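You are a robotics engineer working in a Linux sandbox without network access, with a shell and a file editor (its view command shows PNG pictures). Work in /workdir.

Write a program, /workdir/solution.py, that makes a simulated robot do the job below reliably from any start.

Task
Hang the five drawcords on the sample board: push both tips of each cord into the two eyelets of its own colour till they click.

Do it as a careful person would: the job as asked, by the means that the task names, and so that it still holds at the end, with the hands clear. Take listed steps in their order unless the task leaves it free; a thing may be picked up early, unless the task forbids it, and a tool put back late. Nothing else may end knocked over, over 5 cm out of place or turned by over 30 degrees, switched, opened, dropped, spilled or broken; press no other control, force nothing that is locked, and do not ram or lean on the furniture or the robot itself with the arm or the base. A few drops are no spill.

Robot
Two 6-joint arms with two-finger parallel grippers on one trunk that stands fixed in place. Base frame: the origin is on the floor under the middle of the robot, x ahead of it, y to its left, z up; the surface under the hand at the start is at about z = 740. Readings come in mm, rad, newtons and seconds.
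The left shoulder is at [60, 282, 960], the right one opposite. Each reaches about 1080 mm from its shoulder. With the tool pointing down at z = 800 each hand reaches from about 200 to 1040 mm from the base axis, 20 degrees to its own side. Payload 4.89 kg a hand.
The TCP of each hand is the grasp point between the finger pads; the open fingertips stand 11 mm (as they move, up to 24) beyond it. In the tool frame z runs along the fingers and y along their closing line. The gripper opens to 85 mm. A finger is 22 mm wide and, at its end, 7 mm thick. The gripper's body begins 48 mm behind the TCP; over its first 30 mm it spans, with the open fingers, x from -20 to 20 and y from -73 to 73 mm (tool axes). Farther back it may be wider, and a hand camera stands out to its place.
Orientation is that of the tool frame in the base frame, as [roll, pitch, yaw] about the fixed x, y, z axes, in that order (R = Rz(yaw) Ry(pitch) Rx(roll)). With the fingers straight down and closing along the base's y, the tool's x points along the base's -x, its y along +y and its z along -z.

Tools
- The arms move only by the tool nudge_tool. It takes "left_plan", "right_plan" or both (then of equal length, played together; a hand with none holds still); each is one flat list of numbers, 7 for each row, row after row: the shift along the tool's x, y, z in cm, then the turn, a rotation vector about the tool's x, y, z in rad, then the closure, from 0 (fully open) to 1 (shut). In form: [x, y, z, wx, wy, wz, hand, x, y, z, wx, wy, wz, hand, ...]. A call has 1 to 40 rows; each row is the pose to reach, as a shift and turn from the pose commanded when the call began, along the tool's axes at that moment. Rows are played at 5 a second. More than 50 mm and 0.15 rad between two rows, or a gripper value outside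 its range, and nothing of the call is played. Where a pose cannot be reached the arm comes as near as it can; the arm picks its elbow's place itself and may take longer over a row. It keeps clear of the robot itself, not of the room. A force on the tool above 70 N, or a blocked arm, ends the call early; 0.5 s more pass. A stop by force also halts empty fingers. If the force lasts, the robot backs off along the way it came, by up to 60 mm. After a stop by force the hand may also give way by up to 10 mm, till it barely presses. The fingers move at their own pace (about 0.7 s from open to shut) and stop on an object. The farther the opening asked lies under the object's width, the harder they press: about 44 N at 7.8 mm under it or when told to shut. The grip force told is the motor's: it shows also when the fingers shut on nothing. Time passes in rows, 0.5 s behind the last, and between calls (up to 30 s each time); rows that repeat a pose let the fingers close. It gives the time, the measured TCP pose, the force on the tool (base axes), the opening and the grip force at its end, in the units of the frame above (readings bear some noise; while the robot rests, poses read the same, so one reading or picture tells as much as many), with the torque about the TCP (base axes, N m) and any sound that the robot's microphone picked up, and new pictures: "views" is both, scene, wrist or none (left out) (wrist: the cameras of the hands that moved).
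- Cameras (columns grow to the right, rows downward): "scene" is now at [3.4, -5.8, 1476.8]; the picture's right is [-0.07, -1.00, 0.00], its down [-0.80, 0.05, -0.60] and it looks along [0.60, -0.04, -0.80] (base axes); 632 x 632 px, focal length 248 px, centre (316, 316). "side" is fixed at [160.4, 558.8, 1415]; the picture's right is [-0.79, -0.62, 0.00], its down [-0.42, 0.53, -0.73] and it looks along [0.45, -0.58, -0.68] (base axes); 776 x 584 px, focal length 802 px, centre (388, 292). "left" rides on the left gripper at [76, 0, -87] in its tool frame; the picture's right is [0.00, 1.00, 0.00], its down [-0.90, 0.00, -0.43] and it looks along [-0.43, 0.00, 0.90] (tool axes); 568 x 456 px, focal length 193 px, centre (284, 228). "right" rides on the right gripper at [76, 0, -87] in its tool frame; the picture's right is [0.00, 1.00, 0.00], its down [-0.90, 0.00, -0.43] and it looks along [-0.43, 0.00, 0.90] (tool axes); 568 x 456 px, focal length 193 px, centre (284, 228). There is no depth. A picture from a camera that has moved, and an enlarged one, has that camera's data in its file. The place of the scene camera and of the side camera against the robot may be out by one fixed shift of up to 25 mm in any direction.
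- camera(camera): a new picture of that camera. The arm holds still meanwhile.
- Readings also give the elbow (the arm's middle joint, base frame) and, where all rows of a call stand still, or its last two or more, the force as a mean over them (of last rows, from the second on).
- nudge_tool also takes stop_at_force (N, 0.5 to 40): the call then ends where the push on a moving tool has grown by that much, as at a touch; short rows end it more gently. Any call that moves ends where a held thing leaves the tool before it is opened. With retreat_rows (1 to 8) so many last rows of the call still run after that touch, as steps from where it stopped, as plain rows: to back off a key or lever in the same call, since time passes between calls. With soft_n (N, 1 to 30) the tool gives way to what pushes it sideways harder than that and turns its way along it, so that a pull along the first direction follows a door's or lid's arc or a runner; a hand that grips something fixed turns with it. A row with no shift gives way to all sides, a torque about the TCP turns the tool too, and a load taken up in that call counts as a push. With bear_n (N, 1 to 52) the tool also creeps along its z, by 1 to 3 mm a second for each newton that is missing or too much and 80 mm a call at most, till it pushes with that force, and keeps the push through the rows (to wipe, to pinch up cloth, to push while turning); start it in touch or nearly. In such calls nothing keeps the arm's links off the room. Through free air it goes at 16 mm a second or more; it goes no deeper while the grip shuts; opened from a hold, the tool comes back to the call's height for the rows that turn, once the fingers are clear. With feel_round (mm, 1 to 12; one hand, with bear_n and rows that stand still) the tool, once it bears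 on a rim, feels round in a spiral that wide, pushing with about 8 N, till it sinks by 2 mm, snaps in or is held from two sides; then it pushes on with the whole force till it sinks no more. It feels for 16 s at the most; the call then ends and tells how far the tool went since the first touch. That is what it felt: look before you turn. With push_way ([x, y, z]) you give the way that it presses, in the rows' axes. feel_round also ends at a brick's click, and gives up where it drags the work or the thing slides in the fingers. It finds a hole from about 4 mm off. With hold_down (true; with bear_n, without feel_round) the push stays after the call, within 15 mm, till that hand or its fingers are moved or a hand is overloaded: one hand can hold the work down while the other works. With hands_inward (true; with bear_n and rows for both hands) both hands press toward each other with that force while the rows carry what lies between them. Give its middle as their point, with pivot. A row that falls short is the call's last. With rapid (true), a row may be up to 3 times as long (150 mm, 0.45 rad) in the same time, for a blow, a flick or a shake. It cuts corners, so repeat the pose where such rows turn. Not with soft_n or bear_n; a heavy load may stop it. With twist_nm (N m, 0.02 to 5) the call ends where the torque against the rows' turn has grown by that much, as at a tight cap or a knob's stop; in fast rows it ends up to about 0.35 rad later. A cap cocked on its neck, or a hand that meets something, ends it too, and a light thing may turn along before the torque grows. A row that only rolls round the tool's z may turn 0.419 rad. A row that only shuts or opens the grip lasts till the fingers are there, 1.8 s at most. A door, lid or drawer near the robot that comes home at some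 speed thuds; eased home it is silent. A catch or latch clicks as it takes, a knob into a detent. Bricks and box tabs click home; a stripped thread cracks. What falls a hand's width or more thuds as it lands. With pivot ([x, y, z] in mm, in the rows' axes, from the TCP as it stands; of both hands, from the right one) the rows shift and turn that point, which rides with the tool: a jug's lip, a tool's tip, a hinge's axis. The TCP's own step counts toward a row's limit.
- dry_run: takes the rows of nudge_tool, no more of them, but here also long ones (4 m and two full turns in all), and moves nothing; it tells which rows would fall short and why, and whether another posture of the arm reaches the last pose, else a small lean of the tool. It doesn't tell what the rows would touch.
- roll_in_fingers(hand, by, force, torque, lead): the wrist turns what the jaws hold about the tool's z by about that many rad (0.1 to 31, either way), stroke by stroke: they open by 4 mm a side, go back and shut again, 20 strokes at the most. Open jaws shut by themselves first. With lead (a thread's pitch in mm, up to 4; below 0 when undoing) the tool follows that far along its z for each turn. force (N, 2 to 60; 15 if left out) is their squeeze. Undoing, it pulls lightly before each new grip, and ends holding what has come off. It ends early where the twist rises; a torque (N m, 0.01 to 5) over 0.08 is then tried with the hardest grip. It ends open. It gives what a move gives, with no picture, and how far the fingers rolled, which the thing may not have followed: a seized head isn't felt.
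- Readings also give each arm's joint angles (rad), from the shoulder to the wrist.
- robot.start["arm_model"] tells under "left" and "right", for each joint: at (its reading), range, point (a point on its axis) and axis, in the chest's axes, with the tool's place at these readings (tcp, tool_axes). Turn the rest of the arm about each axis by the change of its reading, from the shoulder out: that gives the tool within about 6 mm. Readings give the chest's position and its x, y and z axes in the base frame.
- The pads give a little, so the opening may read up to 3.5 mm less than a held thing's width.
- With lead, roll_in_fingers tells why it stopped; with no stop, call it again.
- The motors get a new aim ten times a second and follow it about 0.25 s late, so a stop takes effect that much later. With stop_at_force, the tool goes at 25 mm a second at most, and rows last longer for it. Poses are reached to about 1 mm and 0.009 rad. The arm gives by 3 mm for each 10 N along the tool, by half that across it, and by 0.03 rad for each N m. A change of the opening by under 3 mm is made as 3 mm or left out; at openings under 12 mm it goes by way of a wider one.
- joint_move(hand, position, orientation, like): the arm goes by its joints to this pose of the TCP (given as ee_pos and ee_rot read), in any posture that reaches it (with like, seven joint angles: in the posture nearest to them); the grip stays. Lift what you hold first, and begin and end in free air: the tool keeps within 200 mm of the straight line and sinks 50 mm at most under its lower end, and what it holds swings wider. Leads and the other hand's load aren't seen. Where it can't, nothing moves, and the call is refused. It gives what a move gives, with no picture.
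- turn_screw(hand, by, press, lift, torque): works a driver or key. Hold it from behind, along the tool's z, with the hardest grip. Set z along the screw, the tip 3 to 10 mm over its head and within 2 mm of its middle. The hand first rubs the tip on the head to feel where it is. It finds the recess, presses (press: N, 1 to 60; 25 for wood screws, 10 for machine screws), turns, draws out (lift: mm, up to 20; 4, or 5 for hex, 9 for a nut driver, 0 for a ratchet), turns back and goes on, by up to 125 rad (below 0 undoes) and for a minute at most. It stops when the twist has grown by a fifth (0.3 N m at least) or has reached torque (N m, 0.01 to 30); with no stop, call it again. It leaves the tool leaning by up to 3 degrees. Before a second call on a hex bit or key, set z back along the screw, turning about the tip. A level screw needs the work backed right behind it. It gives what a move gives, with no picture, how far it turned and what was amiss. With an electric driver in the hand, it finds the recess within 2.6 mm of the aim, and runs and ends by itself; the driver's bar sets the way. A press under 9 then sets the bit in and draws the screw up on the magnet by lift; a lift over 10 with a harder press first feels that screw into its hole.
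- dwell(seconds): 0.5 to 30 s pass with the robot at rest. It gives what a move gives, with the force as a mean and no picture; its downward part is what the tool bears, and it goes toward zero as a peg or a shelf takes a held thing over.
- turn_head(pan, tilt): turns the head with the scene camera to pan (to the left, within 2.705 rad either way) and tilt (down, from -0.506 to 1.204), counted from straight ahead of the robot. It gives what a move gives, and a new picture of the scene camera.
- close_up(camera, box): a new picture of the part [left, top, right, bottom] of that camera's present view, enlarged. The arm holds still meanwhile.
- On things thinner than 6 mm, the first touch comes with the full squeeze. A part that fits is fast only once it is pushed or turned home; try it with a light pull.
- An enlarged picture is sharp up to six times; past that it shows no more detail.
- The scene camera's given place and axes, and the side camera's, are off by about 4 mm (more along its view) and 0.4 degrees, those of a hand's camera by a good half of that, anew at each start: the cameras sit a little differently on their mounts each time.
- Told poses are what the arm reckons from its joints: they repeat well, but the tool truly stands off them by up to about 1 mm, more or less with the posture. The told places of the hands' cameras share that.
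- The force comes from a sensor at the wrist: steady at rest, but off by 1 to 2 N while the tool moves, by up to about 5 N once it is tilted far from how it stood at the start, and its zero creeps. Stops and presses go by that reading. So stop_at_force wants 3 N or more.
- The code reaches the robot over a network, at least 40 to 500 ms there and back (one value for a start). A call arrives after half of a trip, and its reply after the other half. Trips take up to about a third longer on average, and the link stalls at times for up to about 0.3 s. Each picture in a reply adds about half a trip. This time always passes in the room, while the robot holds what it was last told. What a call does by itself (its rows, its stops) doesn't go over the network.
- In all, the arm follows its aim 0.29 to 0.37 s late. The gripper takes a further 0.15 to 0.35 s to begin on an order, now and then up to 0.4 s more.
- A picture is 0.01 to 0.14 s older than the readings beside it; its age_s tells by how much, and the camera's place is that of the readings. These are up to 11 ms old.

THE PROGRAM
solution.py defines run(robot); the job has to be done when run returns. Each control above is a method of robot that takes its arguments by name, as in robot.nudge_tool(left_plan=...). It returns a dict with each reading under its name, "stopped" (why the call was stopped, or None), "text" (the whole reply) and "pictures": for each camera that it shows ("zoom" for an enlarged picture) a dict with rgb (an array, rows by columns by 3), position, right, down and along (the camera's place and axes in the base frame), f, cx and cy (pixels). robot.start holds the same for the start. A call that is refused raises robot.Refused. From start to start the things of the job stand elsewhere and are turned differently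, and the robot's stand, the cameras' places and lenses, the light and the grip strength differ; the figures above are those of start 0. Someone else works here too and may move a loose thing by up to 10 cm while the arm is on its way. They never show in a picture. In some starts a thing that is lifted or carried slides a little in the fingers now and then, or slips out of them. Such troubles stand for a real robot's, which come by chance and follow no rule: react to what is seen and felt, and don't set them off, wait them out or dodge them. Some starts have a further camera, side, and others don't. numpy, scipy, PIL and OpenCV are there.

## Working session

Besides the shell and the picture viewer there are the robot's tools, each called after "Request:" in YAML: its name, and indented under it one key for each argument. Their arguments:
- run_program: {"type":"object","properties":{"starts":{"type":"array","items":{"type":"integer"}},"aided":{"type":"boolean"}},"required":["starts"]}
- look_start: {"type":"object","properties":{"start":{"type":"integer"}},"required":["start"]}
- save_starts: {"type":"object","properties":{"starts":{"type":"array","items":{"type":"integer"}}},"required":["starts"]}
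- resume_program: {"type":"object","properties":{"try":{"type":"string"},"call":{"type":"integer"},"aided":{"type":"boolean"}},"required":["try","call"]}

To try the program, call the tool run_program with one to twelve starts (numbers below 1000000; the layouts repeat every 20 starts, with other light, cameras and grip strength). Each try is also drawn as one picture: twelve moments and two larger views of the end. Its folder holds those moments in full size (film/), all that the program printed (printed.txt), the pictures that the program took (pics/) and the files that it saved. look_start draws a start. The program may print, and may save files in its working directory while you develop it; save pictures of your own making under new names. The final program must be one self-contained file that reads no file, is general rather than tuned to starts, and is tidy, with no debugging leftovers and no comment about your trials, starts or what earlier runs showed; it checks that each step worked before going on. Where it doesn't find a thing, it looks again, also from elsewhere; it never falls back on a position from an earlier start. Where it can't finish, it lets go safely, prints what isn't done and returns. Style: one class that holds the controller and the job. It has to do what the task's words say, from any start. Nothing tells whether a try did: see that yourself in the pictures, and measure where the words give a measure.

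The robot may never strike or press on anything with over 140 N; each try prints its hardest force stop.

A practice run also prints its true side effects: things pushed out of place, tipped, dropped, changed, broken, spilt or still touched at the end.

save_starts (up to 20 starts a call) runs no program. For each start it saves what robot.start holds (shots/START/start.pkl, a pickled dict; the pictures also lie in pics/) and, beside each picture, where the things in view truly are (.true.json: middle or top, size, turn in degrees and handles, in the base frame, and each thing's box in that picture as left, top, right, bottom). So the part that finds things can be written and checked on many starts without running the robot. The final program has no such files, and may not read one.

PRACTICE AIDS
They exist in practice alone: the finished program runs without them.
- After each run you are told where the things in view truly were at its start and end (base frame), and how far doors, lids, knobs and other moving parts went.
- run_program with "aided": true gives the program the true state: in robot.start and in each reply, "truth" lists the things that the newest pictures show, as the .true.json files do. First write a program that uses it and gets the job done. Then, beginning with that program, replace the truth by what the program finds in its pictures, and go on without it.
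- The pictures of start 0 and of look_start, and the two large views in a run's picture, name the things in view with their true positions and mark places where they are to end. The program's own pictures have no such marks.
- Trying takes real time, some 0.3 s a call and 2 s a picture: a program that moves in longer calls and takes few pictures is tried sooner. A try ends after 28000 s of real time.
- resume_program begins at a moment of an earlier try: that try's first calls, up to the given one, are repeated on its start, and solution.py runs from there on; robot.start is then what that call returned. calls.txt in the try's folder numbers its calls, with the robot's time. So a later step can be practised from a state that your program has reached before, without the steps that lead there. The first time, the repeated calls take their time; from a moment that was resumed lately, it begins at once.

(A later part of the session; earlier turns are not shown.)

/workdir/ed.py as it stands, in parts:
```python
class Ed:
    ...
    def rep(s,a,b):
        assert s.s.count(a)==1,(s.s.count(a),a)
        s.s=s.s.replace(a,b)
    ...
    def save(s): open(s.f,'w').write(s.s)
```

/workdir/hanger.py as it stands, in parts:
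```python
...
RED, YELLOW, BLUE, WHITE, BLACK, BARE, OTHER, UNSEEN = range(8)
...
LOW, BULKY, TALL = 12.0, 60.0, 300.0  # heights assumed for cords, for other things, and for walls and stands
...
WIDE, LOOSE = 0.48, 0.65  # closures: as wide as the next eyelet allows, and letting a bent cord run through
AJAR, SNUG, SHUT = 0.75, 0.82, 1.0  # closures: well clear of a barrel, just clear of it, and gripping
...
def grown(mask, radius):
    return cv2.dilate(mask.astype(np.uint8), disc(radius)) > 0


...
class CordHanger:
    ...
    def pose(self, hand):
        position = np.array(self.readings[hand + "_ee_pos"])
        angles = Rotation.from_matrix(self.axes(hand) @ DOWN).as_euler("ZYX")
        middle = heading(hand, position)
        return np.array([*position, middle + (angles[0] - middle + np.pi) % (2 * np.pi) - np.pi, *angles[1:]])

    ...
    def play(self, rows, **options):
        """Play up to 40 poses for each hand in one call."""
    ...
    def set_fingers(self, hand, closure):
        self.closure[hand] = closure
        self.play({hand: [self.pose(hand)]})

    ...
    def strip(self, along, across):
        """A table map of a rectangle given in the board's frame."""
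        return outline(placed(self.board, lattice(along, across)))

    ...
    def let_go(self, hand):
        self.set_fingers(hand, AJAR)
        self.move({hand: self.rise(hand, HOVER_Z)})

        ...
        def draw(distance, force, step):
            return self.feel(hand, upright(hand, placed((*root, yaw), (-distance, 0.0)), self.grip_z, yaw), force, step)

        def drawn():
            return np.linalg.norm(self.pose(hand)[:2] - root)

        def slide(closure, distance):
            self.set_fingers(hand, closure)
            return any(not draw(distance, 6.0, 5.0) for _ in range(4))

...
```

```bash
cd /workdir && sed -n 790,1111p hanger.py
```

```text
        self.closure[hand] = AJAR
        doubtful = by_tip and (colour in self.unruly or self.balks or self.misses_at(spot))
        self.misses.append(spot)
        spot, height, tilt = (self.sight(hand, colour, spot) if doubtful
                              else (self.aim(hand, colour, spot, by_tip), TIP_RADIUS, 0.0))
        pitch = np.clip(np.clip(tilt, -0.08, 0.08) - tilt, -0.55, 0.7)
        if doubtful and not hand_fits(self.heights_beside(colour), spot, 2 * TIP_RADIUS, pitch):
            raise RuntimeError(f"the hand has no room at the {COLOURS[colour]} cord's tip")
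        grip = np.array([*placed(spot, (0.0, 0.0, height)), spot[2], pitch, 0.0])
        fingers = np.append(tool_axes(grip)[:, 2], (0.0, 0.0, 0.0))
        touch = FINGER_LENGTH - (height - FINGER_SIDE * abs(np.sin(pitch))) / np.cos(pitch)

        def standoff():
            return (grip - self.pose(hand)) @ fingers

        self.move({hand: [grip - (touch + lift) * fingers for lift in (70.0, 20.0)]})
        highest = max(touch + 2.5, FINGER_LENGTH - 3.5) if by_tip else touch + 6.0
        if not self.feel(hand, grip - (touch - 6.0) * fingers, 4.0) or standoff() > highest:
            raise RuntimeError("the fingers did not come down on the table")
        level = standoff() + 1.0
        self.grip_z, self.tilt = TABLE_Z + TIP_RADIUS + level, tilt + pitch
        self.move({hand: [grip - level * fingers]})
        self.set_fingers(hand, SHUT)
        if not (10.0 < self.opening(hand) < 13.5 if by_tip else 1.5 < self.opening(hand) < 6.0):
            self.set_fingers(hand, AJAR)
            raise RuntimeError(f"the fingers missed the {COLOURS[colour]} cord")
        self.misses.pop()

    def lay(self, hand, end, trail, drop):
        """Lift the held cord clear, then bring it down this far on a slant to a pose, so that it trails out behind."""
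        top = upright(hand, end[:2] + placed((0, 0, trail), (SLANT * drop, 0.0)), end[2] + drop, end[3])
        self.move({hand: self.rise(hand, CARRY_Z) + [upright(hand, top, CARRY_Z, top[3]), top]}, step=30.0)
        self.readings = self.robot.dwell(seconds=1.0)  # a cord that still leans would be pushed ahead
        self.check_hold(hand)
        self.move({hand: [end]}, step=20.0)
        self.check_hold(hand)

    def check_hold(self, hand):
        if not self.holds(hand):
            raise RuntimeError("the cord slipped out of the fingers")

    def let_go(self, hand):
        self.set_fingers(hand, AJAR)
        self.move({hand: self.rise(hand, HOVER_Z)})

    def put_down(self, hand):
        """Set what the hand holds on the table, clear of the board and the hung cords, and let go."""
        pose, spot = self.pose(hand), self.refuge
        if spot is None:
            along, across = (pose[:2] - self.board[:2]) @ turn(self.board[2])[:2, :2]
            spot = np.append(placed(self.board, (min(along, -LOOP_LENGTH - 20.0), across)), pose[3])
        if pose[2] > self.grip_z + 10.0:
            high = max(pose[2], self.grip_z + 70.0)
            back = placed(self.board, (-max(PIN_LENGTH + 10.0 - self.gap(hand), 0.0), 0.0)) - self.board[:2]
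            self.move({hand: [upright(hand, pose[:2] + back, z, pose[3]) for z in (pose[2], high)]
                       + [upright(hand, spot, z, spot[2]) for z in (high, self.grip_z + 25.0)]}, step=20.0)
            self.feel(hand, upright(hand, spot, self.grip_z, spot[2]), 4.0)
        self.let_go(hand)

    def at_eyelet(self, hand, eyelet, gap, above=0.0):
        """The pose that holds a tip in line with an eyelet, with this gap between its barrel and the board."""
        place = placed(self.board, EYELETS[eyelet] - (HOLD_BACK + gap, 0, 0))
        return upright(hand, place, self.grip_z + EYELET_HEIGHT - TIP_RADIUS + above, self.board[2])

    def gap(self, hand):
        """How far the held barrel is from the board."""
        return (self.board[:2] - self.pose(hand)[:2]) @ turn(self.board[2])[:2, 0] - HOLD_BACK

    def plug(self, hand, eyelet):
        """Push the held tip straight into an eyelet till it clicks.

        A pin that misses is felt into the hole. One that then sticks lies aslant in the fingers, the way that
        it missed, and the hand leans to make up for that.
        """
        hole, ahead = placed(self.board, EYELETS[eyelet]), turn(self.board[2])[:, 0]
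        grip = np.array([0.0, 0.0, self.grip_z - TABLE_Z - TIP_RADIUS])
        pin = grip - (HOLD_BACK + PIN_LENGTH) * np.array([np.cos(self.tilt), 0.0, np.sin(self.tilt)])  # in tool axes
        lean, spreads, expected = self.tilt, [4.0, 9.0], pin[2]

        def sunk(depth):
            pose = np.array([0.0, 0.0, 0.0, self.board[2], lean, 0.0])
            pose[:3] = hole + depth * ahead - tool_axes(pose) @ pin
            return pose

        def offset():
            return self.pose(hand)[:3] + self.axes(hand) @ pin - hole

        self.snapped = False
        self.balks += 1
        while -0.65 < lean < 0.2:
            self.move({hand: [sunk(-5.0)]}, step=8.0)
            self.feel(hand, sunk(3 * PIN_LENGTH), 22.0)
            if not self.snapped and offset() @ ahead > PIN_LENGTH / 2:
                self.feel(hand, sunk(3 * PIN_LENGTH), 40.0)
            if self.snapped:
                self.clicked.add(eyelet)
                self.balks = 0
                return
            self.check_hold(hand)
            depth = offset() @ ahead
            self.move({hand: [self.pose(hand) - np.append((depth + 5.0) * ahead, (0.0, 0.0, 0.0))]}, step=8.0)
            if abs(pin[2] - expected) > 1.5:
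                lean -= 0.13 * np.sign(pin[2] - expected)
            elif spreads:
                self.play({hand: [self.pose(hand)] * 3}, bear_n=8.0, feel_round=spreads.pop(0), push_way=[-1.0, 0.0, 0.0])
                if offset() @ ahead > depth + 1.0:
                    pin -= (offset() - offset() @ ahead * ahead) @ self.axes(hand)
            else:
                break
        raise RuntimeError("the tip did not click into its eyelet")

    def straddle(self, hand, eyelet):
        """Bring the fingers down on both sides of a tip that is in an eyelet."""
        self.closure[hand] = AJAR
        self.grip_z = TABLE_Z + FINGER_LENGTH + 1.5
        self.move({partner(hand): self.rest(partner(hand)),
                   hand: [self.at_eyelet(hand, eyelet, 1.0, above) for above in (150.0, 35.0)]})
        if self.feel(hand, self.at_eyelet(hand, eyelet, 1.0), 5.0):
            raise RuntimeError("the fingers met something beside the eyelet")

    def unfold(self, hand, eyelet):
        """Sweep the cord behind a straddled tip into line with it, pinch it there and draw it lightly taut."""
        self.set_fingers(hand, WIDE)
        for gap, above in ((1.0, -12.0), (45.0, -20.0), (85.0, -22.0)):
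            if self.feel(hand, self.at_eyelet(hand, eyelet, gap, above), 12.0, step=4.0):
                return
        self.set_fingers(hand, SHUT)
        if not self.holds(hand):  # a cord that droops passes under the pads
            self.set_fingers(hand, WIDE)
            self.feel(hand, self.at_eyelet(hand, eyelet, 85.0, -46.0), 5.0, step=4.0)
            self.set_fingers(hand, SHUT)
        if self.holds(hand) and not self.feel(hand, self.at_eyelet(hand, eyelet, 85.0, -15.0), 5.0, step=5.0):
            self.feel(hand, self.at_eyelet(hand, eyelet, 112.0, -15.0), 3.0, step=0.7)

    def comb(self, hand, colour, eyelet):
        """Let a cord that hangs by one tip run through the fingers along the table, and draw it taut on the way.

        This takes out its bends, opens a fold at its free tip and leaves that tip on the open table.
        """
        root, end = self.comb_line(eyelet)
        length, yaw = np.linalg.norm(end - root), np.arctan2(*(root - end)[::-1])

        def draw(distance, force, step):
            return self.feel(hand, upright(hand, placed((*root, yaw), (-distance, 0.0)), self.grip_z, yaw), force, step)

        def drawn():
            return np.linalg.norm(self.pose(hand)[:2] - root)

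        def slide(closure, distance):
            self.set_fingers(hand, closure)
            return any(not draw(distance, 6.0, 5.0) for _ in range(4))

        self.combs[colour] += 1
        self.balks = 0
        self.misses.clear()
        self.straddle(hand, eyelet)
        self.unfold(hand, eyelet)
        if self.holds(hand):
            draw(drawn() - 12.0, 4.0, 5.0)
            slide(LOOSE, 0.57 * length)
            self.set_fingers(hand, SHUT)
            if self.holds(hand):
                draw(drawn() + 30.0, 3.0, 0.8)
            slide(SNUG, length)
        self.let_go(hand)

    def hang_first(self, hand, colour, spot):
        """Plug one tip into the eyelet from which its cord bends toward the other, and lay the rest out before it."""
        self.laid.clear()
        self.pick(hand, colour, spot, True)
        goes_right = self.folds_right if colour in self.unruly else self.bends_right
        side = 1 if goes_right(colour, self.pose(hand)[[0, 1, 3]]) else -1
        eyelet = self.eyelets_of(colour)[0 if side > 0 else 1]
        self.lay(hand, self.at_eyelet(hand, eyelet, PIN_LENGTH + 12.0), self.board[2] + np.pi + 0.2 * side, 200.0)
        self.plug(hand, eyelet)
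        self.let_go(hand)

    def hang_second(self, hand, colour, spot, eyelet):
        """Bring the free tip of a half-hung cord round to the other eyelet and plug it."""
        self.pick(hand, colour, spot, True)
        start, end = self.pose(hand), self.at_eyelet(hand, eyelet, PIN_LENGTH + 20.0, above=25.0)
        self.refuge = start[[0, 1, 3]]
        lifted = start + 0.1 * (end - start) + (0.0, 0.0, 50.0, 0.0, 0.0, 0.0)
        self.move({hand: [lifted, end, self.at_eyelet(hand, eyelet, PIN_LENGTH + 12.0)]}, step=25.0)
        self.check_hold(hand)
        self.plug(hand, eyelet)
        if colour in self.unruly:
            self.unfold(hand, eyelet)
        self.let_go(hand)

    def unplug(self, hand, eyelet):
        """Draw a tip out of its eyelet and put it on the table."""
        self.straddle(hand, eyelet)
        self.set_fingers(hand, SHUT)
        self.clicked.discard(eyelet)
        self.filled.discard(eyelet)
        self.check_hold(hand)
        self.move({hand: [self.at_eyelet(hand, eyelet, PIN_LENGTH + 10.0)]}, step=4.0)
        self.put_down(hand)

    def lay_aside(self, colour):
        """Pinch a cord near its middle and lay it where it hinders least; false if no hand can take it."""
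        options = [(*self.parking_spot(colour, hand), hand, spots[0])
                   for hand in SIDES if (spots := self.grasps(colour, hand, False))]
        if not options:
            return False
        _, goal, hand, spot = min(options, key=lambda option: option[0] - 0.002 * SIDES[option[2]] * option[3][1])
        self.pick(hand, colour, spot, False)
        pinch = self.pose(hand)[[0, 1, 3]]
        yaw = wrist_yaw(hand, goal + (0, 0, np.pi / 2 if self.bends_right(colour, pinch) else -np.pi / 2))
        self.lay(hand, upright(hand, goal, self.grip_z + 15.0, yaw), goal[2], 170.0)
        self.feel(hand, upright(hand, goal, self.grip_z + 1.0, yaw), 4.0)
        self.let_go(hand)
        self.laid.add(colour)
        self.balks = 0
        return True

    # The job

    def make_room(self, colour):
        """Lay aside a cord that is in this colour's way; false if there is none that can be."""
        return any(self.lay_aside(other) for other in self.in_the_way(colour) if other not in self.laid)

    def finish_cord(self, colour):
        """Go on with a cord that has a tip in an eyelet: plug the other, or else comb it, or else draw it out again."""
        left, right = self.eyelets_of(colour)
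        hand = self.hands_for(colour)[0]
        loose = [eyelet for eyelet in (left, right) if eyelet in self.filled - self.clicked]
        done, free = (left, right) if left in self.clicked else (right, left)
        grasps = self.tip_grasps(colour) if self.combs[colour] or colour not in self.unruly else []
        if loose:
            self.unplug(hand, loose[0])
        elif grasps and self.balks < 2:
            self.hang_second(grasps[0][0], colour, grasps[0][1], free)
        elif self.combs[colour] < 4:
            self.unruly.add(colour)
            if not self.make_room(colour):
                self.comb(hand, colour, done)
        else:
            self.unplug(hand, done)

    def begin_cord(self, colour):
        """Make room for a cord, or make a tip easy to take, or else plug that tip; false if nothing can be done.

        A folded tip goes first, since combing starts there. Otherwise it is the tip that belongs on the left.
        """
        cord = self.cords[colour]
        self.combs[colour] = 0
        if any(is_folded(cord, np.append(placed(tip, (-HOLD_BACK - 2.0, 0.0)), tip[2])) for tip in find_tips(cord)):
            self.unruly.add(colour)
        if self.make_room(colour):
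            return True
        grasps = self.tip_grasps(colour)
        folded = [grasp for grasp in grasps if is_folded(cord, grasp[1])]
        best = ([grasp for grasp in folded if self.folds_right(colour, grasp[1])] or folded
                or [grasp for grasp in grasps if self.bends_right(colour, grasp[1])])
        grasps = best or grasps
        handy = self.balks < 2 and (best or grasps and colour in self.laid)
        if not handy and self.lay_aside(colour):
            return True
        if grasps:
            self.hang_first(grasps[0][0], colour, grasps[0][1])
        return bool(grasps)

    def step(self):
        """Do the next thing; false if there is none.

        Cords are hung from left to right, so that free tips land clear of those that hang.
        """
        self.refuge = None
        for self.target in self.pending():
            if self.is_anchored(self.target):
                self.finish_cord(self.target)
                return True
        for self.target in self.pending():
            if self.target in self.cords and self.begin_cord(self.target):
                return True
        self.misses.clear()
        return False

    def free_hands(self):
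        """After a setback, leave nothing held and both hands above the work."""
        for hand in SIDES:
            for action in (self.put_down if self.holds(hand) else self.let_go, self.let_go):
                try:
                    action(hand)
                    break
                except (RuntimeError, self.robot.Refused) as trouble:
                    print(f"While freeing the {hand} hand: {trouble}")

    def hang_all(self):
        """Survey and step till all cords hang, or till there is no way on."""
        for _ in range(MAX_STEPS):
            try:
                self.survey()
                if not self.pending():
                    return
                self.idle = 0 if self.step() else self.idle + 1
                if self.idle > MAX_IDLE:
                    return
            except (RuntimeError, self.robot.Refused) as trouble:
                print(f"Setback: {trouble}")
                self.free_hands()

    def run(self):
        try:
            self.move({hand: self.rest(hand) for hand in SIDES})
            for hand in SIDES:
                self.calibrate(hand)
            self.locate_board()
        except (RuntimeError, self.robot.Refused) as trouble:
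            print(f"Not done: no cord is hung, since {trouble}")
            return
        self.hang_all()
        if self.pending():
            print("Not done: not hung by both tips:", ", ".join(COLOURS[colour] for colour in self.pending()))
        else:
            print("All five cords are hung.")


def run(robot):
    CordHanger(robot).run()
```

```bash
cd /workdir && cat build.sh dev.py exp.py resume.py brief.sh ed.py; ls runs | tail -20
```

```text
#!/bin/sh
# usage: build.sh [survey limit] [extra file]
cd /workdir; (cat hanger.py dev.py; echo "LIMIT=${1:-40}"; [ -n "$2" ] && cat $2) > solution.py; python3 -m py_compile solution.py


# ---- development hooks
import sys, time, pickle, traceback
np.set_printoptions(precision=2, suppress=True, linewidth=200)
PAL=np.array([[0,0,255],[0,220,255],[255,80,0],[255,255,255],[0,0,0],[60,90,130],[0,200,0],[128,0,128]],'u1')
LOG=None
def log(*a): print(*a,file=LOG,flush=True)
def draw(s,marks=()):
    im=PAL[s.labels].copy(); im[s.heights>LOW]=(im[s.heights>LOW]*0.5+(0,100,0)).astype('u1')
    for c,m in s.cords.items():
        im[grown(m,3)&~grown(m,2)]=(PAL[c]*0.5+60).astype('u1')
    for sp,col in marks:
        a=(sp[:2]-MAP_ORIGIN)[::-1]; b=(placed(sp,(35.0,0))-MAP_ORIGIN)[::-1]
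        cv2.circle(im,tuple(a.astype(int)),9,col,1); cv2.line(im,tuple(a.astype(int)),tuple(b.astype(int)),col,2)
    return np.ascontiguousarray(im[::-1,::-1][60:,130:-130])
class Dev(CordHanger):
    n=0; calls=0; ns=0; limit=1e9
    def play(s,rows,**o):
        super().play(rows,**o); r=s.readings; s.calls+=1
        extra=[l for l in r['text'].split('\n') if not l.startswith(('left','right','clock','chest','head'))]
        for h in rows:
            log('   ',s.calls,r['clock'],h[0],len(rows[h]),s.pose(h),'err',(s.pose(h)-rows[h][-1])[:3],'F',r[h+'_contact_force'],'w',r[h+'_gripper_width'],o or '',(r['stopped'] or '')[14:70],[e[:70] for e in extra if e and not e.startswith('stopped')] or '')
    def look(s,hand,points,**k):
        s.calls+=1; v=super().look(hand,points,**k); s.views.append({k:x for k,x in vars(v).items() if k!='tints'}); return v
    views=[]
    def survey(s):
        s.ns+=1
        if s.ns>s.limit: raise SystemError('limit')
        s.views=[]; t=time.process_time(); super().survey()
        log('SURVEY',s.ns,'call',s.calls,'t',s.readings['clock'],'cpu %.1f'%(time.process_time()-t),'filled',sorted(s.filled),'clicked',len(s.clicked),'edge',s.edge,{COLOURS[c]:int(m.sum()) for c,m in s.cords.items()})
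        s.marks=[(t,(255,0,255)) for c,m in s.cords.items() for t in find_tips(m)]
        cv2.imwrite('map%02d.png'%s.ns,draw(s,s.marks))
        pickle.dump(dict(views=s.views,board=s.board,order=s.order,filled=s.filled,clicked=s.clicked,labels=cv2.imencode('.png',s.labels)[1],target=s.target),open('survey%02d.pkl'%s.ns,'wb'))
    def pick(s,hand,colour,spot,by_tip):
        log('  PICK',hand,COLOURS[colour],spot,'tip' if by_tip else 'pinch','target',COLOURS[s.target])
        s.marks.append((spot,(0,255,0))); cv2.imwrite('map%02d.png'%s.ns,draw(s,s.marks))
        try: super().pick(hand,colour,spot,by_tip)
        except RuntimeError:
            cv2.imwrite('miss%02d.png'%s.ns,draw(s,s.marks)); raise
    def sight(s,hand,colour,spot):
        k=len(s.views)
        try: r=super().sight(hand,colour,spot)
        finally: pickle.dump([dict(colour=colour,spot=spot,views=s.views[k:])],open('tip%02d.pkl'%s.ns,'wb'))
        log('  SIGHT yaw %d h %.1f tilt %d'%(np.degrees(r[0][2]),r[1],np.degrees(r[2]))); return r
    def lay(s,hand,end,trail,*a):
        log('  LAY',end,round(trail,2)); s.calls+=1; super().lay(hand,end,trail,*a)
    def plug(s,hand,eyelet):
        t=s.readings['clock']
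        try: super().plug(hand,eyelet)
        finally: log('  PLUG',hand,eyelet,eyelet in s.clicked,'t %.1f'%(s.readings['clock']-t),'seat',s.pose(hand)-s.at_eyelet(hand,eyelet,0.0))
    def snap(s,hand,pt,tag,r=120):
        s.n+=1; s.calls+=1; v=CordHanger.look(s,hand,pt+lattice([-r,r],[-r,r],[-30,40])); cv2.imwrite('r%02d_%s.png'%(s.n,tag),v.rgb[:,:,::-1])
    def unfold(s,hand,eyelet):
        r=super().unfold(hand,eyelet); log('  UNFOLD',s.holds(hand),'' if eyelet in s.clicked else 'POPPED'); return r
    def comb(s,hand,colour,eyelet):
        log('  COMB',hand,eyelet); super().comb(hand,colour,eyelet); log('  end',(s.pose(hand)[:2]-placed(s.board,EYELETS[eyelet])[:2]).round())
    def finish_cord(s,colour):
        k=min(s.filled&set(s.eyelets_of(colour)))
        for t in find_tips(s.cords[colour]) if colour in s.cords else []:
            log('  FREE',COLOURS[colour],k,(t[:2]-placed(s.board,EYELETS[k])[:2]).round(),round(np.degrees(t[2])))
        return super().finish_cord(colour)
    def unplug(s,hand,eyelet):
        log('  UNPLUG',hand,eyelet); super().unplug(hand,eyelet)
    def free_hands(s):
        log('  SETBACK',sys.exc_info()[1]); super().free_hands()
    def locate_board(s):
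        ok=super().locate_board(); log('BOARD',s.board,s.order,s.mount); return ok
def run(robot):
    global LOG
    LOG=open('log.txt','w'); d=Dev(robot); d.limit=LIMIT
    try: d.run()
    except SystemError: print('limit')
    except Exception: traceback.print_exc(file=LOG); LOG.flush(); raise
    print('surveys',d.ns,'clock',d.readings['clock'])
def resumed(robot):
    global LOG
    LOG=open('log.txt','w')
    st=dict(robot.start); pics={}
    for h in SIDES:
        r=robot.camera(camera=h); pics[h]=r['pictures'][h]
    st=dict(robot.dwell(seconds=0.5)); st['pictures']=pics
    class R:
        start=st
        def __getattr__(s,k): return getattr(robot,k)
    s=Dev(R()); s.limit=LIMIT
    s.move({hand: s.rest(hand) for hand in SIDES})
    for hand in SIDES: s.calibrate(hand)
    s.locate_board(); s.clicked=set(globals().get('SEED',())); s.survey(); s.clicked=set(s.filled); s.read_map()
    return s
SEED=[0,1,2,3,4,5,7]
def run(robot):
    s=resumed(robot); s.unruly={c for c in s.pending() if s.is_anchored(c)}; c=list(s.unruly)[0]
    try:
        while c in s.pending():
            try: s.step()
            except (RuntimeError,robot.Refused) as e: print(e); s.free_hands()
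            s.survey()
    except SystemError: print('limit')
    except Exception: traceback.print_exc(file=LOG); LOG.flush(); raise
def resumed(robot):
    global LOG
    LOG=open('log.txt','w')
    st=dict(robot.start); pics={}
    for h in SIDES:
        r=robot.camera(camera=h); pics[h]=r['pictures'][h]
    st=dict(robot.dwell(seconds=0.5)); st['pictures']=pics
    class R:
        start=st
        def __getattr__(s,k): return getattr(robot,k)
    s=Dev(R()); s.limit=LIMIT
    s.move({hand: s.rest(hand) for hand in SIDES})
    for hand in SIDES: s.calibrate(hand)
    s.locate_board(); s.clicked=set(globals().get('SEED',())); s.survey(); s.clicked=set(s.filled); s.read_map()
    return s
#!/bin/sh
# usage: brief.sh run_dir [first map] : one line per step
cd /workdir; python3 - "$@" <<'P'
import sys,re,glob
from mont import mont
d=sys.argv[1]; first=int(sys.argv[2]) if len(sys.argv)>2 else 1; last=int(sys.argv[3]) if len(sys.argv)>3 else 999
out={}; n=0
for l in open(d+'/log.txt'):
    w=l.split()
    if not w or w[0].isdigit() or w[0] in('LAY','BOARD'): continue
    if w[0]=='SURVEY': n=int(w[1]); out[n]='%d c%s'%(n,w[3]); continue
    l=re.sub(r'\s+',' ',l.strip()); l=re.sub(r' target \w+','',l); l=re.sub(r' seat.*','',l); l=re.sub(r'(\d)\.\d* ',r'\1 ',l)
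    out[n]=out.get(n,'')+' | '+l[:60]
for k,v in out.items():
    if first<=k<=last: print(v)
mont(sorted(glob.glob(d+'/map*.png'))[first-1:last][:21],'view/a.png',7,(274,290))
P
class Ed:
    def __init__(s,f='hanger.py'): s.f=f; s.s=open(f).read()
    def rep(s,a,b):
        assert s.s.count(a)==1,(s.s.count(a),a)
        s.s=s.s.replace(a,b)
    def between(s,a,b,new):
        assert s.s.count(a)==1,(s.s.count(a),a)
        i=s.s.index(a); j=s.s.index(b,i); s.s=s.s[:i]+new+s.s[j:]
    def save(s): open(s.f,'w').write(s.s)
031_start11
032_start11
033_start11
034_start11
035_start11
036_start11
037_start11
037_start15
037_start31
037_start35
037_start51
037_start55
038_start55
039_start55
040_start55
041_start55
042_start55
043_start55
044_start55
045_start55
```

```bash
cd /workdir && grep -n "COMB" -A32 runs/045_start55/log.txt | cut -c1-230 | head -80
```

```text
26:  COMB right 7
27-    30 584.7 l 9 [ 470.   329.5 1119.3   -0.     0.    -0. ] err [ 0.  -0.5 -0.7] F [0.3, -0.7, 0.6] w 85.2   
28-    30 584.7 r 9 [ 676.9  -107.9   846.2     0.     -0.     -0.01] err [-0.06  0.09 -0.3 ] F [0.7, -0.6, 0.1] w 21.2   
29-    31 587.8 r 12 [ 678.  -108.   811.6   -0.     0.     0. ] err [ 1.04 -0.01  0.1 ] F [0.7, -0.1, 0.4] w 21.2 {'stop_at_force': 5.0}  
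30-    32 589.4 r 1 [ 678.  -108.   811.8   -0.     0.     0. ] err [0.  0.  0.2] F [0.6, -0.2, 0.2] w 44.4   
31-    33 590.9 r 4 [ 675.7 -107.7  800.     0.     0.     0. ] err [-1.26  0.29  0.5 ] F [-2.4, -0.1, 3.0] w 44.4 {'stop_at_force': 12.0}  
32-    34 593.8 r 11 [ 634.3 -108.1  790.8   -0.     0.     0. ] err [ 1.34 -0.09 -0.7 ] F [1.5, -0.1, -0.1] w 44.4 {'stop_at_force': 12.0}  
33-    35 596.7 r 11 [ 593.  -108.9  789.7    0.    -0.     0. ] err [ 0.04 -0.87  0.2 ] F [1.3, 0.1, 0.1] w 44.4 {'stop_at_force': 12.0}  
34-    36 598.4 r 1 [ 593.1  -108.8   789.7     0.01   -0.      0.  ] err [0.1 0.1 0. ] F [1.2, 0.4, 0.3] w 4.0   
35-    37 599.5 r 2 [ 593.  -107.7  795.7    0.    -0.     0. ] err [ 0.04  0.33 -0.8 ] F [0.8, 0.0, -0.6] w 4.0 {'stop_at_force': 5.0}  
36-    38 602.4 r 39 [ 587.6  -107.9   796.      0.      0.01   -0.  ] err [21.64  0.14 -0.5 ] F [2.6, 0.3, -0.3] w 4.0 {'stop_at_force': 3.0}  11 (right hand): the force on the tool changed by as mu 
37-  UNFOLD True 
38-    39 605.1 r 10 [ 605.8  -137.    766.3     0.45   -0.      0.  ] err [-0.53 -0.36  0.8 ] F [0.5, 0.4, 0.8] w 4.0 {'stop_at_force': 4.0}  
39-    40 606.5 r 1 [ 605.9  -136.7   765.6     0.46   -0.     -0.  ] err [ 0.1  0.3 -0.7] F [0.4, -0.2, 0.5] w 30.0   
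40-    41 609.7 r 23 [ 558.4  -160.    766.5     0.46    0.      0.  ] err [55.14 27.88  1.  ] F [2.6, 0.4, 0.5] w 30.0 {'stop_at_force': 6.0}  13 (right hand): the force on the tool changed by as mu 
41-    42 611.3 r 13 [ 547.2  -165.6   766.7     0.46   -0.      0.  ] err [43.94 22.28  1.2 ] F [2.5, 1.0, 0.5] w 30.0 {'stop_at_force': 6.0}  5 (right hand): the force on the tool changed by as muc 
42-    43 612.6 r 10 [ 541.7  -168.4   766.4     0.46    0.      0.  ] err [38.44 19.48  0.9 ] F [3.4, 0.8, 0.5] w 30.0 {'stop_at_force': 6.0}  3 (right hand): the force on the tool changed by as muc 
43-    44 614.0 r 9 [ 537.6  -170.3   765.5     0.46   -0.      0.  ] err [34.34 17.58  0.  ] F [3.0, 0.7, 0.3] w 30.0 {'stop_at_force': 6.0}  4 (right hand): the force on the tool changed by as muc 
44-    45 615.7 r 1 [ 537.9  -170.    765.4     0.46    0.      0.  ] err [ 0.3  0.3 -0.1] F [2.1, 0.4, 0.2] w 0.4   
45-    46 617.0 r 1 [ 537.1  -170.    765.5     0.46    0.      0.  ] err [-0.8  0.   0.1] F [1.6, -0.2, 0.1] w 15.6   
46-    47 622.3 r 35 [ 443.8  -217.3   765.7     0.46   -0.01   -0.01] err [61.77 30.84  0.2 ] F [2.8, 0.7, 0.1] w 15.6 {'stop_at_force': 6.0}  24 (right hand): the force on the tool changed by as mu 
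47-    48 623.9 r 14 [ 434.   -222.7   766.      0.46   -0.     -0.  ] err [51.97 25.44  0.5 ] F [3.7, 1.3, 0.6] w 15.6 {'stop_at_force': 6.0}  5 (right hand): the force on the tool changed by as muc 
48-    49 625.2 r 12 [ 431.4  -223.4   766.1     0.46   -0.     -0.  ] err [49.37 24.74  0.6 ] F [5.3, 1.9, 1.1] w 15.6 {'stop_at_force': 6.0}  3 (right hand): the force on the tool changed by as muc 
49-    50 626.4 r 12 [ 429.9  -224.8   766.4     0.46   -0.01   -0.  ] err [47.87 23.34  0.9 ] F [5.9, 2.5, 1.3] w 15.6 {'stop_at_force': 6.0}  3 (right hand): the force on the tool changed by as muc 
50-    51 628.2 r 1 [ 431.5  -223.9   767.      0.46   -0.02   -0.  ] err [1.6 0.9 0.6] F [4.6, 1.7, 0.8] w 21.6   
51-    52 629.7 r 4 [ 432.1  -223.3   878.1     0.45    0.01    0.  ] err [ 0.6  0.6 -1.9] F [11.6, 4.9, -3.9] w 21.6   
52-  end [-260. -115.]
53-    53 631.8 l 7 [ 551.1   161.7  1119.4    -0.      0.25    0.01] err [-0.72 -0.25 -0.6 ] F [-0.2, 0.2, -0.1] w 85.2   ['heard: thud']
54-    53 631.8 r 7 [ 551.2  -178.1  1118.7     0.01    0.26   -0.  ] err [-0.8  -0.05 -1.3 ] F [0.6, -1.3, -0.9] w 21.6   ['heard: thud']
55-    56 633.9 l 4 [ 551.9  161.8 1120.9    0.    -0.1   -0. ] err [ 0.08 -0.15  0.9 ] F [0.5, -0.5, 0.1] w 85.2   
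56-    56 633.9 r 4 [ 552.8 -177.9 1120.3   -0.    -0.1    0. ] err [0.8  0.15 0.3 ] F [0.5, 0.1, -0.6] w 21.6   
57-SURVEY 2 call 58 t 633.9 cpu 0.8 filled [0, 1, 2, 3, 4, 5, 7] clicked 7 edge -503.0 {'white': 2092, 'black': 1792}
58-  FREE white 7 [ -89. -108.] -26
```

```bash
cd /workdir && python3 - <<'P'
from ed import Ed
e=Ed()
e.rep('''    def let_go(self, hand):
        self.set_fingers(hand, AJAR)
''','''    def let_go(self, hand, closure=AJAR):
        self.set_fingers(hand, closure)
''')
e.rep('''            slide(SNUG, length)
        self.let_go(hand)
''','''            if not slide(SNUG, length):  # the free tip has caught in the fingers
                draw(drawn() - 15.0, 6.0, 5.0)
        self.let_go(hand, WIDE)
''')
e.rep('''        cost += 100.0 * (grown((self.heights > LOW) | (self.labels == UNSEEN), 25) | self.strip((-70, 900), (-900, 900)))
''','''        barred = grown((self.heights > LOW) | (self.labels == UNSEEN), 25) | self.strip((-70, 900), (-900, 900))
        cost += 100.0 * barred
''')
e.rep('''                self.play({hand: [self.pose(hand)] * 3}, bear_n=8.0, feel_round=spreads.pop(0), push_way=[-1.0, 0.0, 0.0])
''','''                self.play({hand: [self.pose(hand)] * 3}, bear_n=8.0, feel_round=spreads.pop(0), push_way=[-1, 0, 0])
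''')
e.save()
P
awk 'length>120{print FILENAME": "FNR": "length}' hanger.py; ./build.sh 9 exp.py
```

```text
(no output)
```

Request:
resume_program:
  try: "runs/037_start55"
  call: 307
  aided: true

```text
start 55: the program ran to its end; ended at 617 s after 59 calls; force stops 0; side effects: none; picture: runs/046_start55/film.png
truly, at the start (base frame, mm): red drawcord middle [489.0, 52.0, 743.0]; red cord tip middle [571.0, 86.0, 746.0], turned -81.0 degrees; red cord tip middle [577.0, 45.0, 746.0], turned -81.0 degrees; yellow drawcord middle [497.0, 161.0, 743.0]; yellow cord tip middle [568.0, 214.0, 746.0], turned -67.0 degrees; yellow cord tip middle [585.0, 175.0, 746.0], turned -67.0 degrees; blue drawcord middle [501.0, -95.0, 743.0]; blue cord tip middle [588.0, -73.0, 746.0], turned -90.0 degrees; blue cord tip middle [588.0, -115.0, 746.0], turned -90.0 degrees; white drawcord middle [929.0, -96.0, 761.0]; white cord tip middle [962.0, -68.0, 746.0], turned 34.0 degrees; white cord tip middle [969.0, -43.0, 747.0], turned 33.0 degrees; black drawcord middle [540.0, -207.0, 743.0]; black cord tip middle [628.0, -218.0, 746.0], turned -111.0 degrees; black cord tip middle [613.0, -258.0, 746.0], turned -111.0 degrees; large lock spring middle [500.0, 290.0, 763.0], turned -90.0 degrees
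truly, at the end (base frame, mm): red drawcord middle [598.0, 153.0, 780.0]; red cord tip middle [684.0, 172.0, 792.0], turned -90.0 degrees; red cord tip middle [684.0, 132.0, 792.0], turned -90.0 degrees; yellow drawcord middle [599.0, 72.0, 778.0]; yellow cord tip middle [683.0, 92.0, 792.0], turned -90.0 degrees; yellow cord tip middle [684.0, 52.0, 792.0], turned -90.0 degrees; blue drawcord middle [599.0, -6.0, 780.0]; blue cord tip middle [684.0, 12.0, 792.0], turned -90.0 degrees; blue cord tip middle [684.0, -27.0, 792.0], turned -90.0 degrees; white drawcord middle [678.0, -53.0, 820.0]; white cord tip middle [684.0, -68.0, 792.0], turned -92.0 degrees; white cord tip middle [684.0, -107.0, 792.0], turned -89.0 degrees; black drawcord middle [320.0, 85.0, 743.0]; black cord tip middle [383.0, 1.0, 746.0], turned -165.0 degrees; black cord tip middle [247.0, 6.0, 746.0], turned 159.0 degrees; large lock spring middle [500.0, 290.0, 763.0], turned -90.0 degrees
```

```bash
cd /workdir && grep -n "COMB" -A60 runs/046_start55/log.txt | cut -c1-200 | head -70
```

```text
18:  COMB right 7
19-    20 569.5 l 9 [ 470.2   330.   1119.3    -0.     -0.01    0.  ] err [ 0.2  0.  -0.7] F [0.0, -1.1, 0.2] w 85.2   
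20-    20 569.5 r 9 [ 678.  -107.1  845.9   -0.    -0.    -0. ] err [ 1.07  0.68 -0.6 ] F [0.6, -0.3, 0.0] w 21.2   
21-    21 572.7 r 12 [ 676.3 -108.3  811.9   -0.    -0.    -0. ] err [-0.63 -0.52  0.4 ] F [0.7, -0.3, 0.1] w 21.2 {'stop_at_force': 5.0}  
22-    22 574.2 r 1 [ 676.3 -108.3  811.9   -0.    -0.    -0. ] err [0. 0. 0.] F [0.6, -0.3, 0.3] w 44.4   
23-    23 576.0 r 4 [ 675.8 -107.8  800.8    0.     0.    -0. ] err [-1.13 -0.02  1.3 ] F [-3.2, -0.6, 1.5] w 44.4 {'stop_at_force': 12.0}  4 (right hand): the force on the tool changed by as muc 
24-  UNFOLD False 
25-    24 576.9 r 1 [ 675.8 -107.8  800.8    0.    -0.    -0. ] err [0. 0. 0.] F [-3.6, -0.6, 1.7] w 44.4   
26-    25 578.0 r 2 [ 677.5  -108.1   880.     -0.      0.01    0.  ] err [ 1.7 -0.3  0. ] F [0.9, 0.0, -0.7] w 44.4   
27-  end [-14.  -0.]
28-    26 580.1 l 7 [ 551.8   162.5  1120.      0.      0.25   -0.  ] err [-0.28  0.21  0.  ] F [0.2, 0.4, -0.7] w 85.2   
29-    26 580.1 r 7 [ 551.8  -179.2  1120.1    -0.      0.25    0.  ] err [-0.09 -1.49  0.1 ] F [0.9, -0.9, -0.7] w 44.4   
30-    29 582.0 l 3 [ 552.2   162.1  1120.4    -0.     -0.09    0.  ] err [ 0.12 -0.19  0.4 ] F [0.2, -0.5, 0.3] w 85.2   
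31-    29 582.0 r 3 [ 552.1  -176.6  1119.8    -0.     -0.09    0.  ] err [ 0.21  1.11 -0.2 ] F [0.3, -0.4, -0.3] w 44.4   
32-SURVEY 2 call 31 t 582.0 cpu 0.9 filled [0, 1, 2, 3, 4, 5, 7] clicked 7 edge -504.0 {'white': 1010, 'black': 1803}
33-  FREE white 7 [-119.   33.] -51
34-  PICK right white [564.35 -64.53  -0.  ] tip target white
35-    32 585.2 l 7 [ 470.4   330.2  1119.5     0.     -0.01    0.  ] err [ 0.4  0.2 -0.5] F [0.6, -0.4, -0.1] w 85.2   
36-    32 585.2 r 7 [ 565.9 -225.8  880.    -0.    -0.     0. ] err [ 1.64 -1.27  0.  ] F [0.3, -0.3, 0.2] w 21.2   
37-    34 587.1 l 5 [ 469.4   330.1  1119.4    -0.01    0.      0.  ] err [-0.6  0.1 -0.6] F [0.2, 0.0, 0.1] w 85.2   
38-    34 587.1 r 5 [563.4  -63.9  879.2    0.01  -0.    -0.01] err [-0.95  0.63 -0.8 ] F [0.1, -0.5, -0.2] w 21.2   
39-    36 588.9 l 4 [ 470.4   330.6  1120.5     0.      0.     -0.01] err [0.4 0.6 0.5] F [0.2, -0.4, -0.2] w 85.2   
40-    36 588.9 r 4 [564.9  96.  880.2  -0.    0.   -0. ] err [0.46 0.53 0.2 ] F [0.7, -0.4, -0.2] w 21.2   
41-    38 591.8 r 7 [562.5  -65.4  879.7   -0.81   0.     0.01] err [-0.2  -0.49 -0.3 ] F [0.6, 0.2, -0.2] w 21.2   
42-  SIGHT yaw -46 h 9.9 tilt -16
43-    39 593.4 r 4 [567.4  -70.7  784.7   -0.81   0.21  -0.  ] err [-0.37 -0.53 -0.61] F [1.0, -0.8, 0.6] w 21.2   
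44-    40 595.8 r 9 [565.  -67.3 765.7  -0.8   0.2  -0. ] err [ 0.88 -0.91  5.85] F [0.5, -0.7, 1.2] w 21.2 {'stop_at_force': 4.0}  9 (right hand): the force on the tool changed by as muc 
45-    41 596.7 r 1 [565.  -67.4 766.8  -0.8   0.2   0. ] err [-0.1   0.    0.11] F [0.9, -0.5, 0.2] w 21.2   
46-    42 598.2 r 1 [564.9 -67.3 766.8  -0.8   0.2   0. ] err [-0.1  0.1  0. ] F [0.8, -0.4, 0.4] w 12.0   
47-    43 601.3 r 12 [650.2 -67.3 809.    0.    0.   -0. ] err [ 0.24  0.47 -0.11] F [0.2, -0.4, -0.1] w 12.0   
48-    44 602.2 r 1 [655.6  -68.3  809.2   -0.01  -0.08   0.  ] err [ 0.01 -0.53  0.14] F [-0.1, 0.1, 0.2] w 12.0   
49-    45 604.6 r 18 [670.4  -67.3  809.2   -0.01  -0.07   0.  ] err [-38.19   0.5    0.14] F [-0.4, 0.4, -0.5] w 12.0 {'stop_at_force': 22.0}  9 (right hand): the force on the tool changed by as muc 
50-    46 606.8 r 13 [675.4  -67.5  808.9    0.    -0.07  -0.  ] err [-33.19   0.3   -0.16] F [-3.2, 0.1, -1.9] w 11.6 {'stop_at_force': 40.0}  8 (right hand): the force on the tool changed by as muc 
51-  PLUG right 6 True t 5.5 seat [-2.56  0.28 -0.21  0.   -0.07 -0.  ]
52-    47 608.3 r 1 [676.   -67.7  809.6   -0.    -0.08  -0.  ] err [ 0.6 -0.2  0.7] F [-2.0, 2.3, 0.4] w 44.0   
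53-    48 609.8 r 4 [675.1  -67.5  806.7   -0.    -0.04  -0.01] err [-1.86  0.28  9.59] F [-2.0, 0.5, 1.5] w 44.0 {'stop_at_force': 12.0}  4 (right hand): the force on the tool changed by as muc 
54-  UNFOLD False 
55-    49 611.4 r 1 [675.   -69.8  806.    -0.    -0.02   0.  ] err [-0.1 -2.3 -0.7] F [-5.8, -3.1, 1.6] w 21.6   
56-    50 612.5 r 2 [676.6  -68.4  880.3    0.    -0.    -0.01] err [1.6 1.4 0.3] F [0.5, -0.1, -0.6] w 21.2   
57-    51 614.8 l 8 [ 551.8   162.2  1119.9     0.      0.25    0.  ] err [-0.28 -0.09 -0.1 ] F [-0.3, -0.4, 0.4] w 85.2   
58-    51 614.8 r 8 [ 551.6  -178.4  1119.8     0.01    0.25    0.01] err [-0.29 -0.69 -0.2 ] F [0.9, -0.9, -0.3] w 21.2   
59-    54 616.6 l 3 [ 552.1   162.4  1120.8     0.     -0.1    -0.01] err [0.02 0.11 0.8 ] F [0.3, -0.6, 0.3] w 85.2   
60-    54 616.6 r 3 [ 552.4  -177.3  1120.3    -0.01   -0.09   -0.  ] err [0.51 0.41 0.3 ] F [0.4, 0.0, -0.5] w 21.2   
61-SURVEY 3 call 56 t 616.6 cpu 0.8 filled [0, 1, 2, 3, 4, 5, 6, 7] clicked 8 edge -504.0 {'black': 1788}
```

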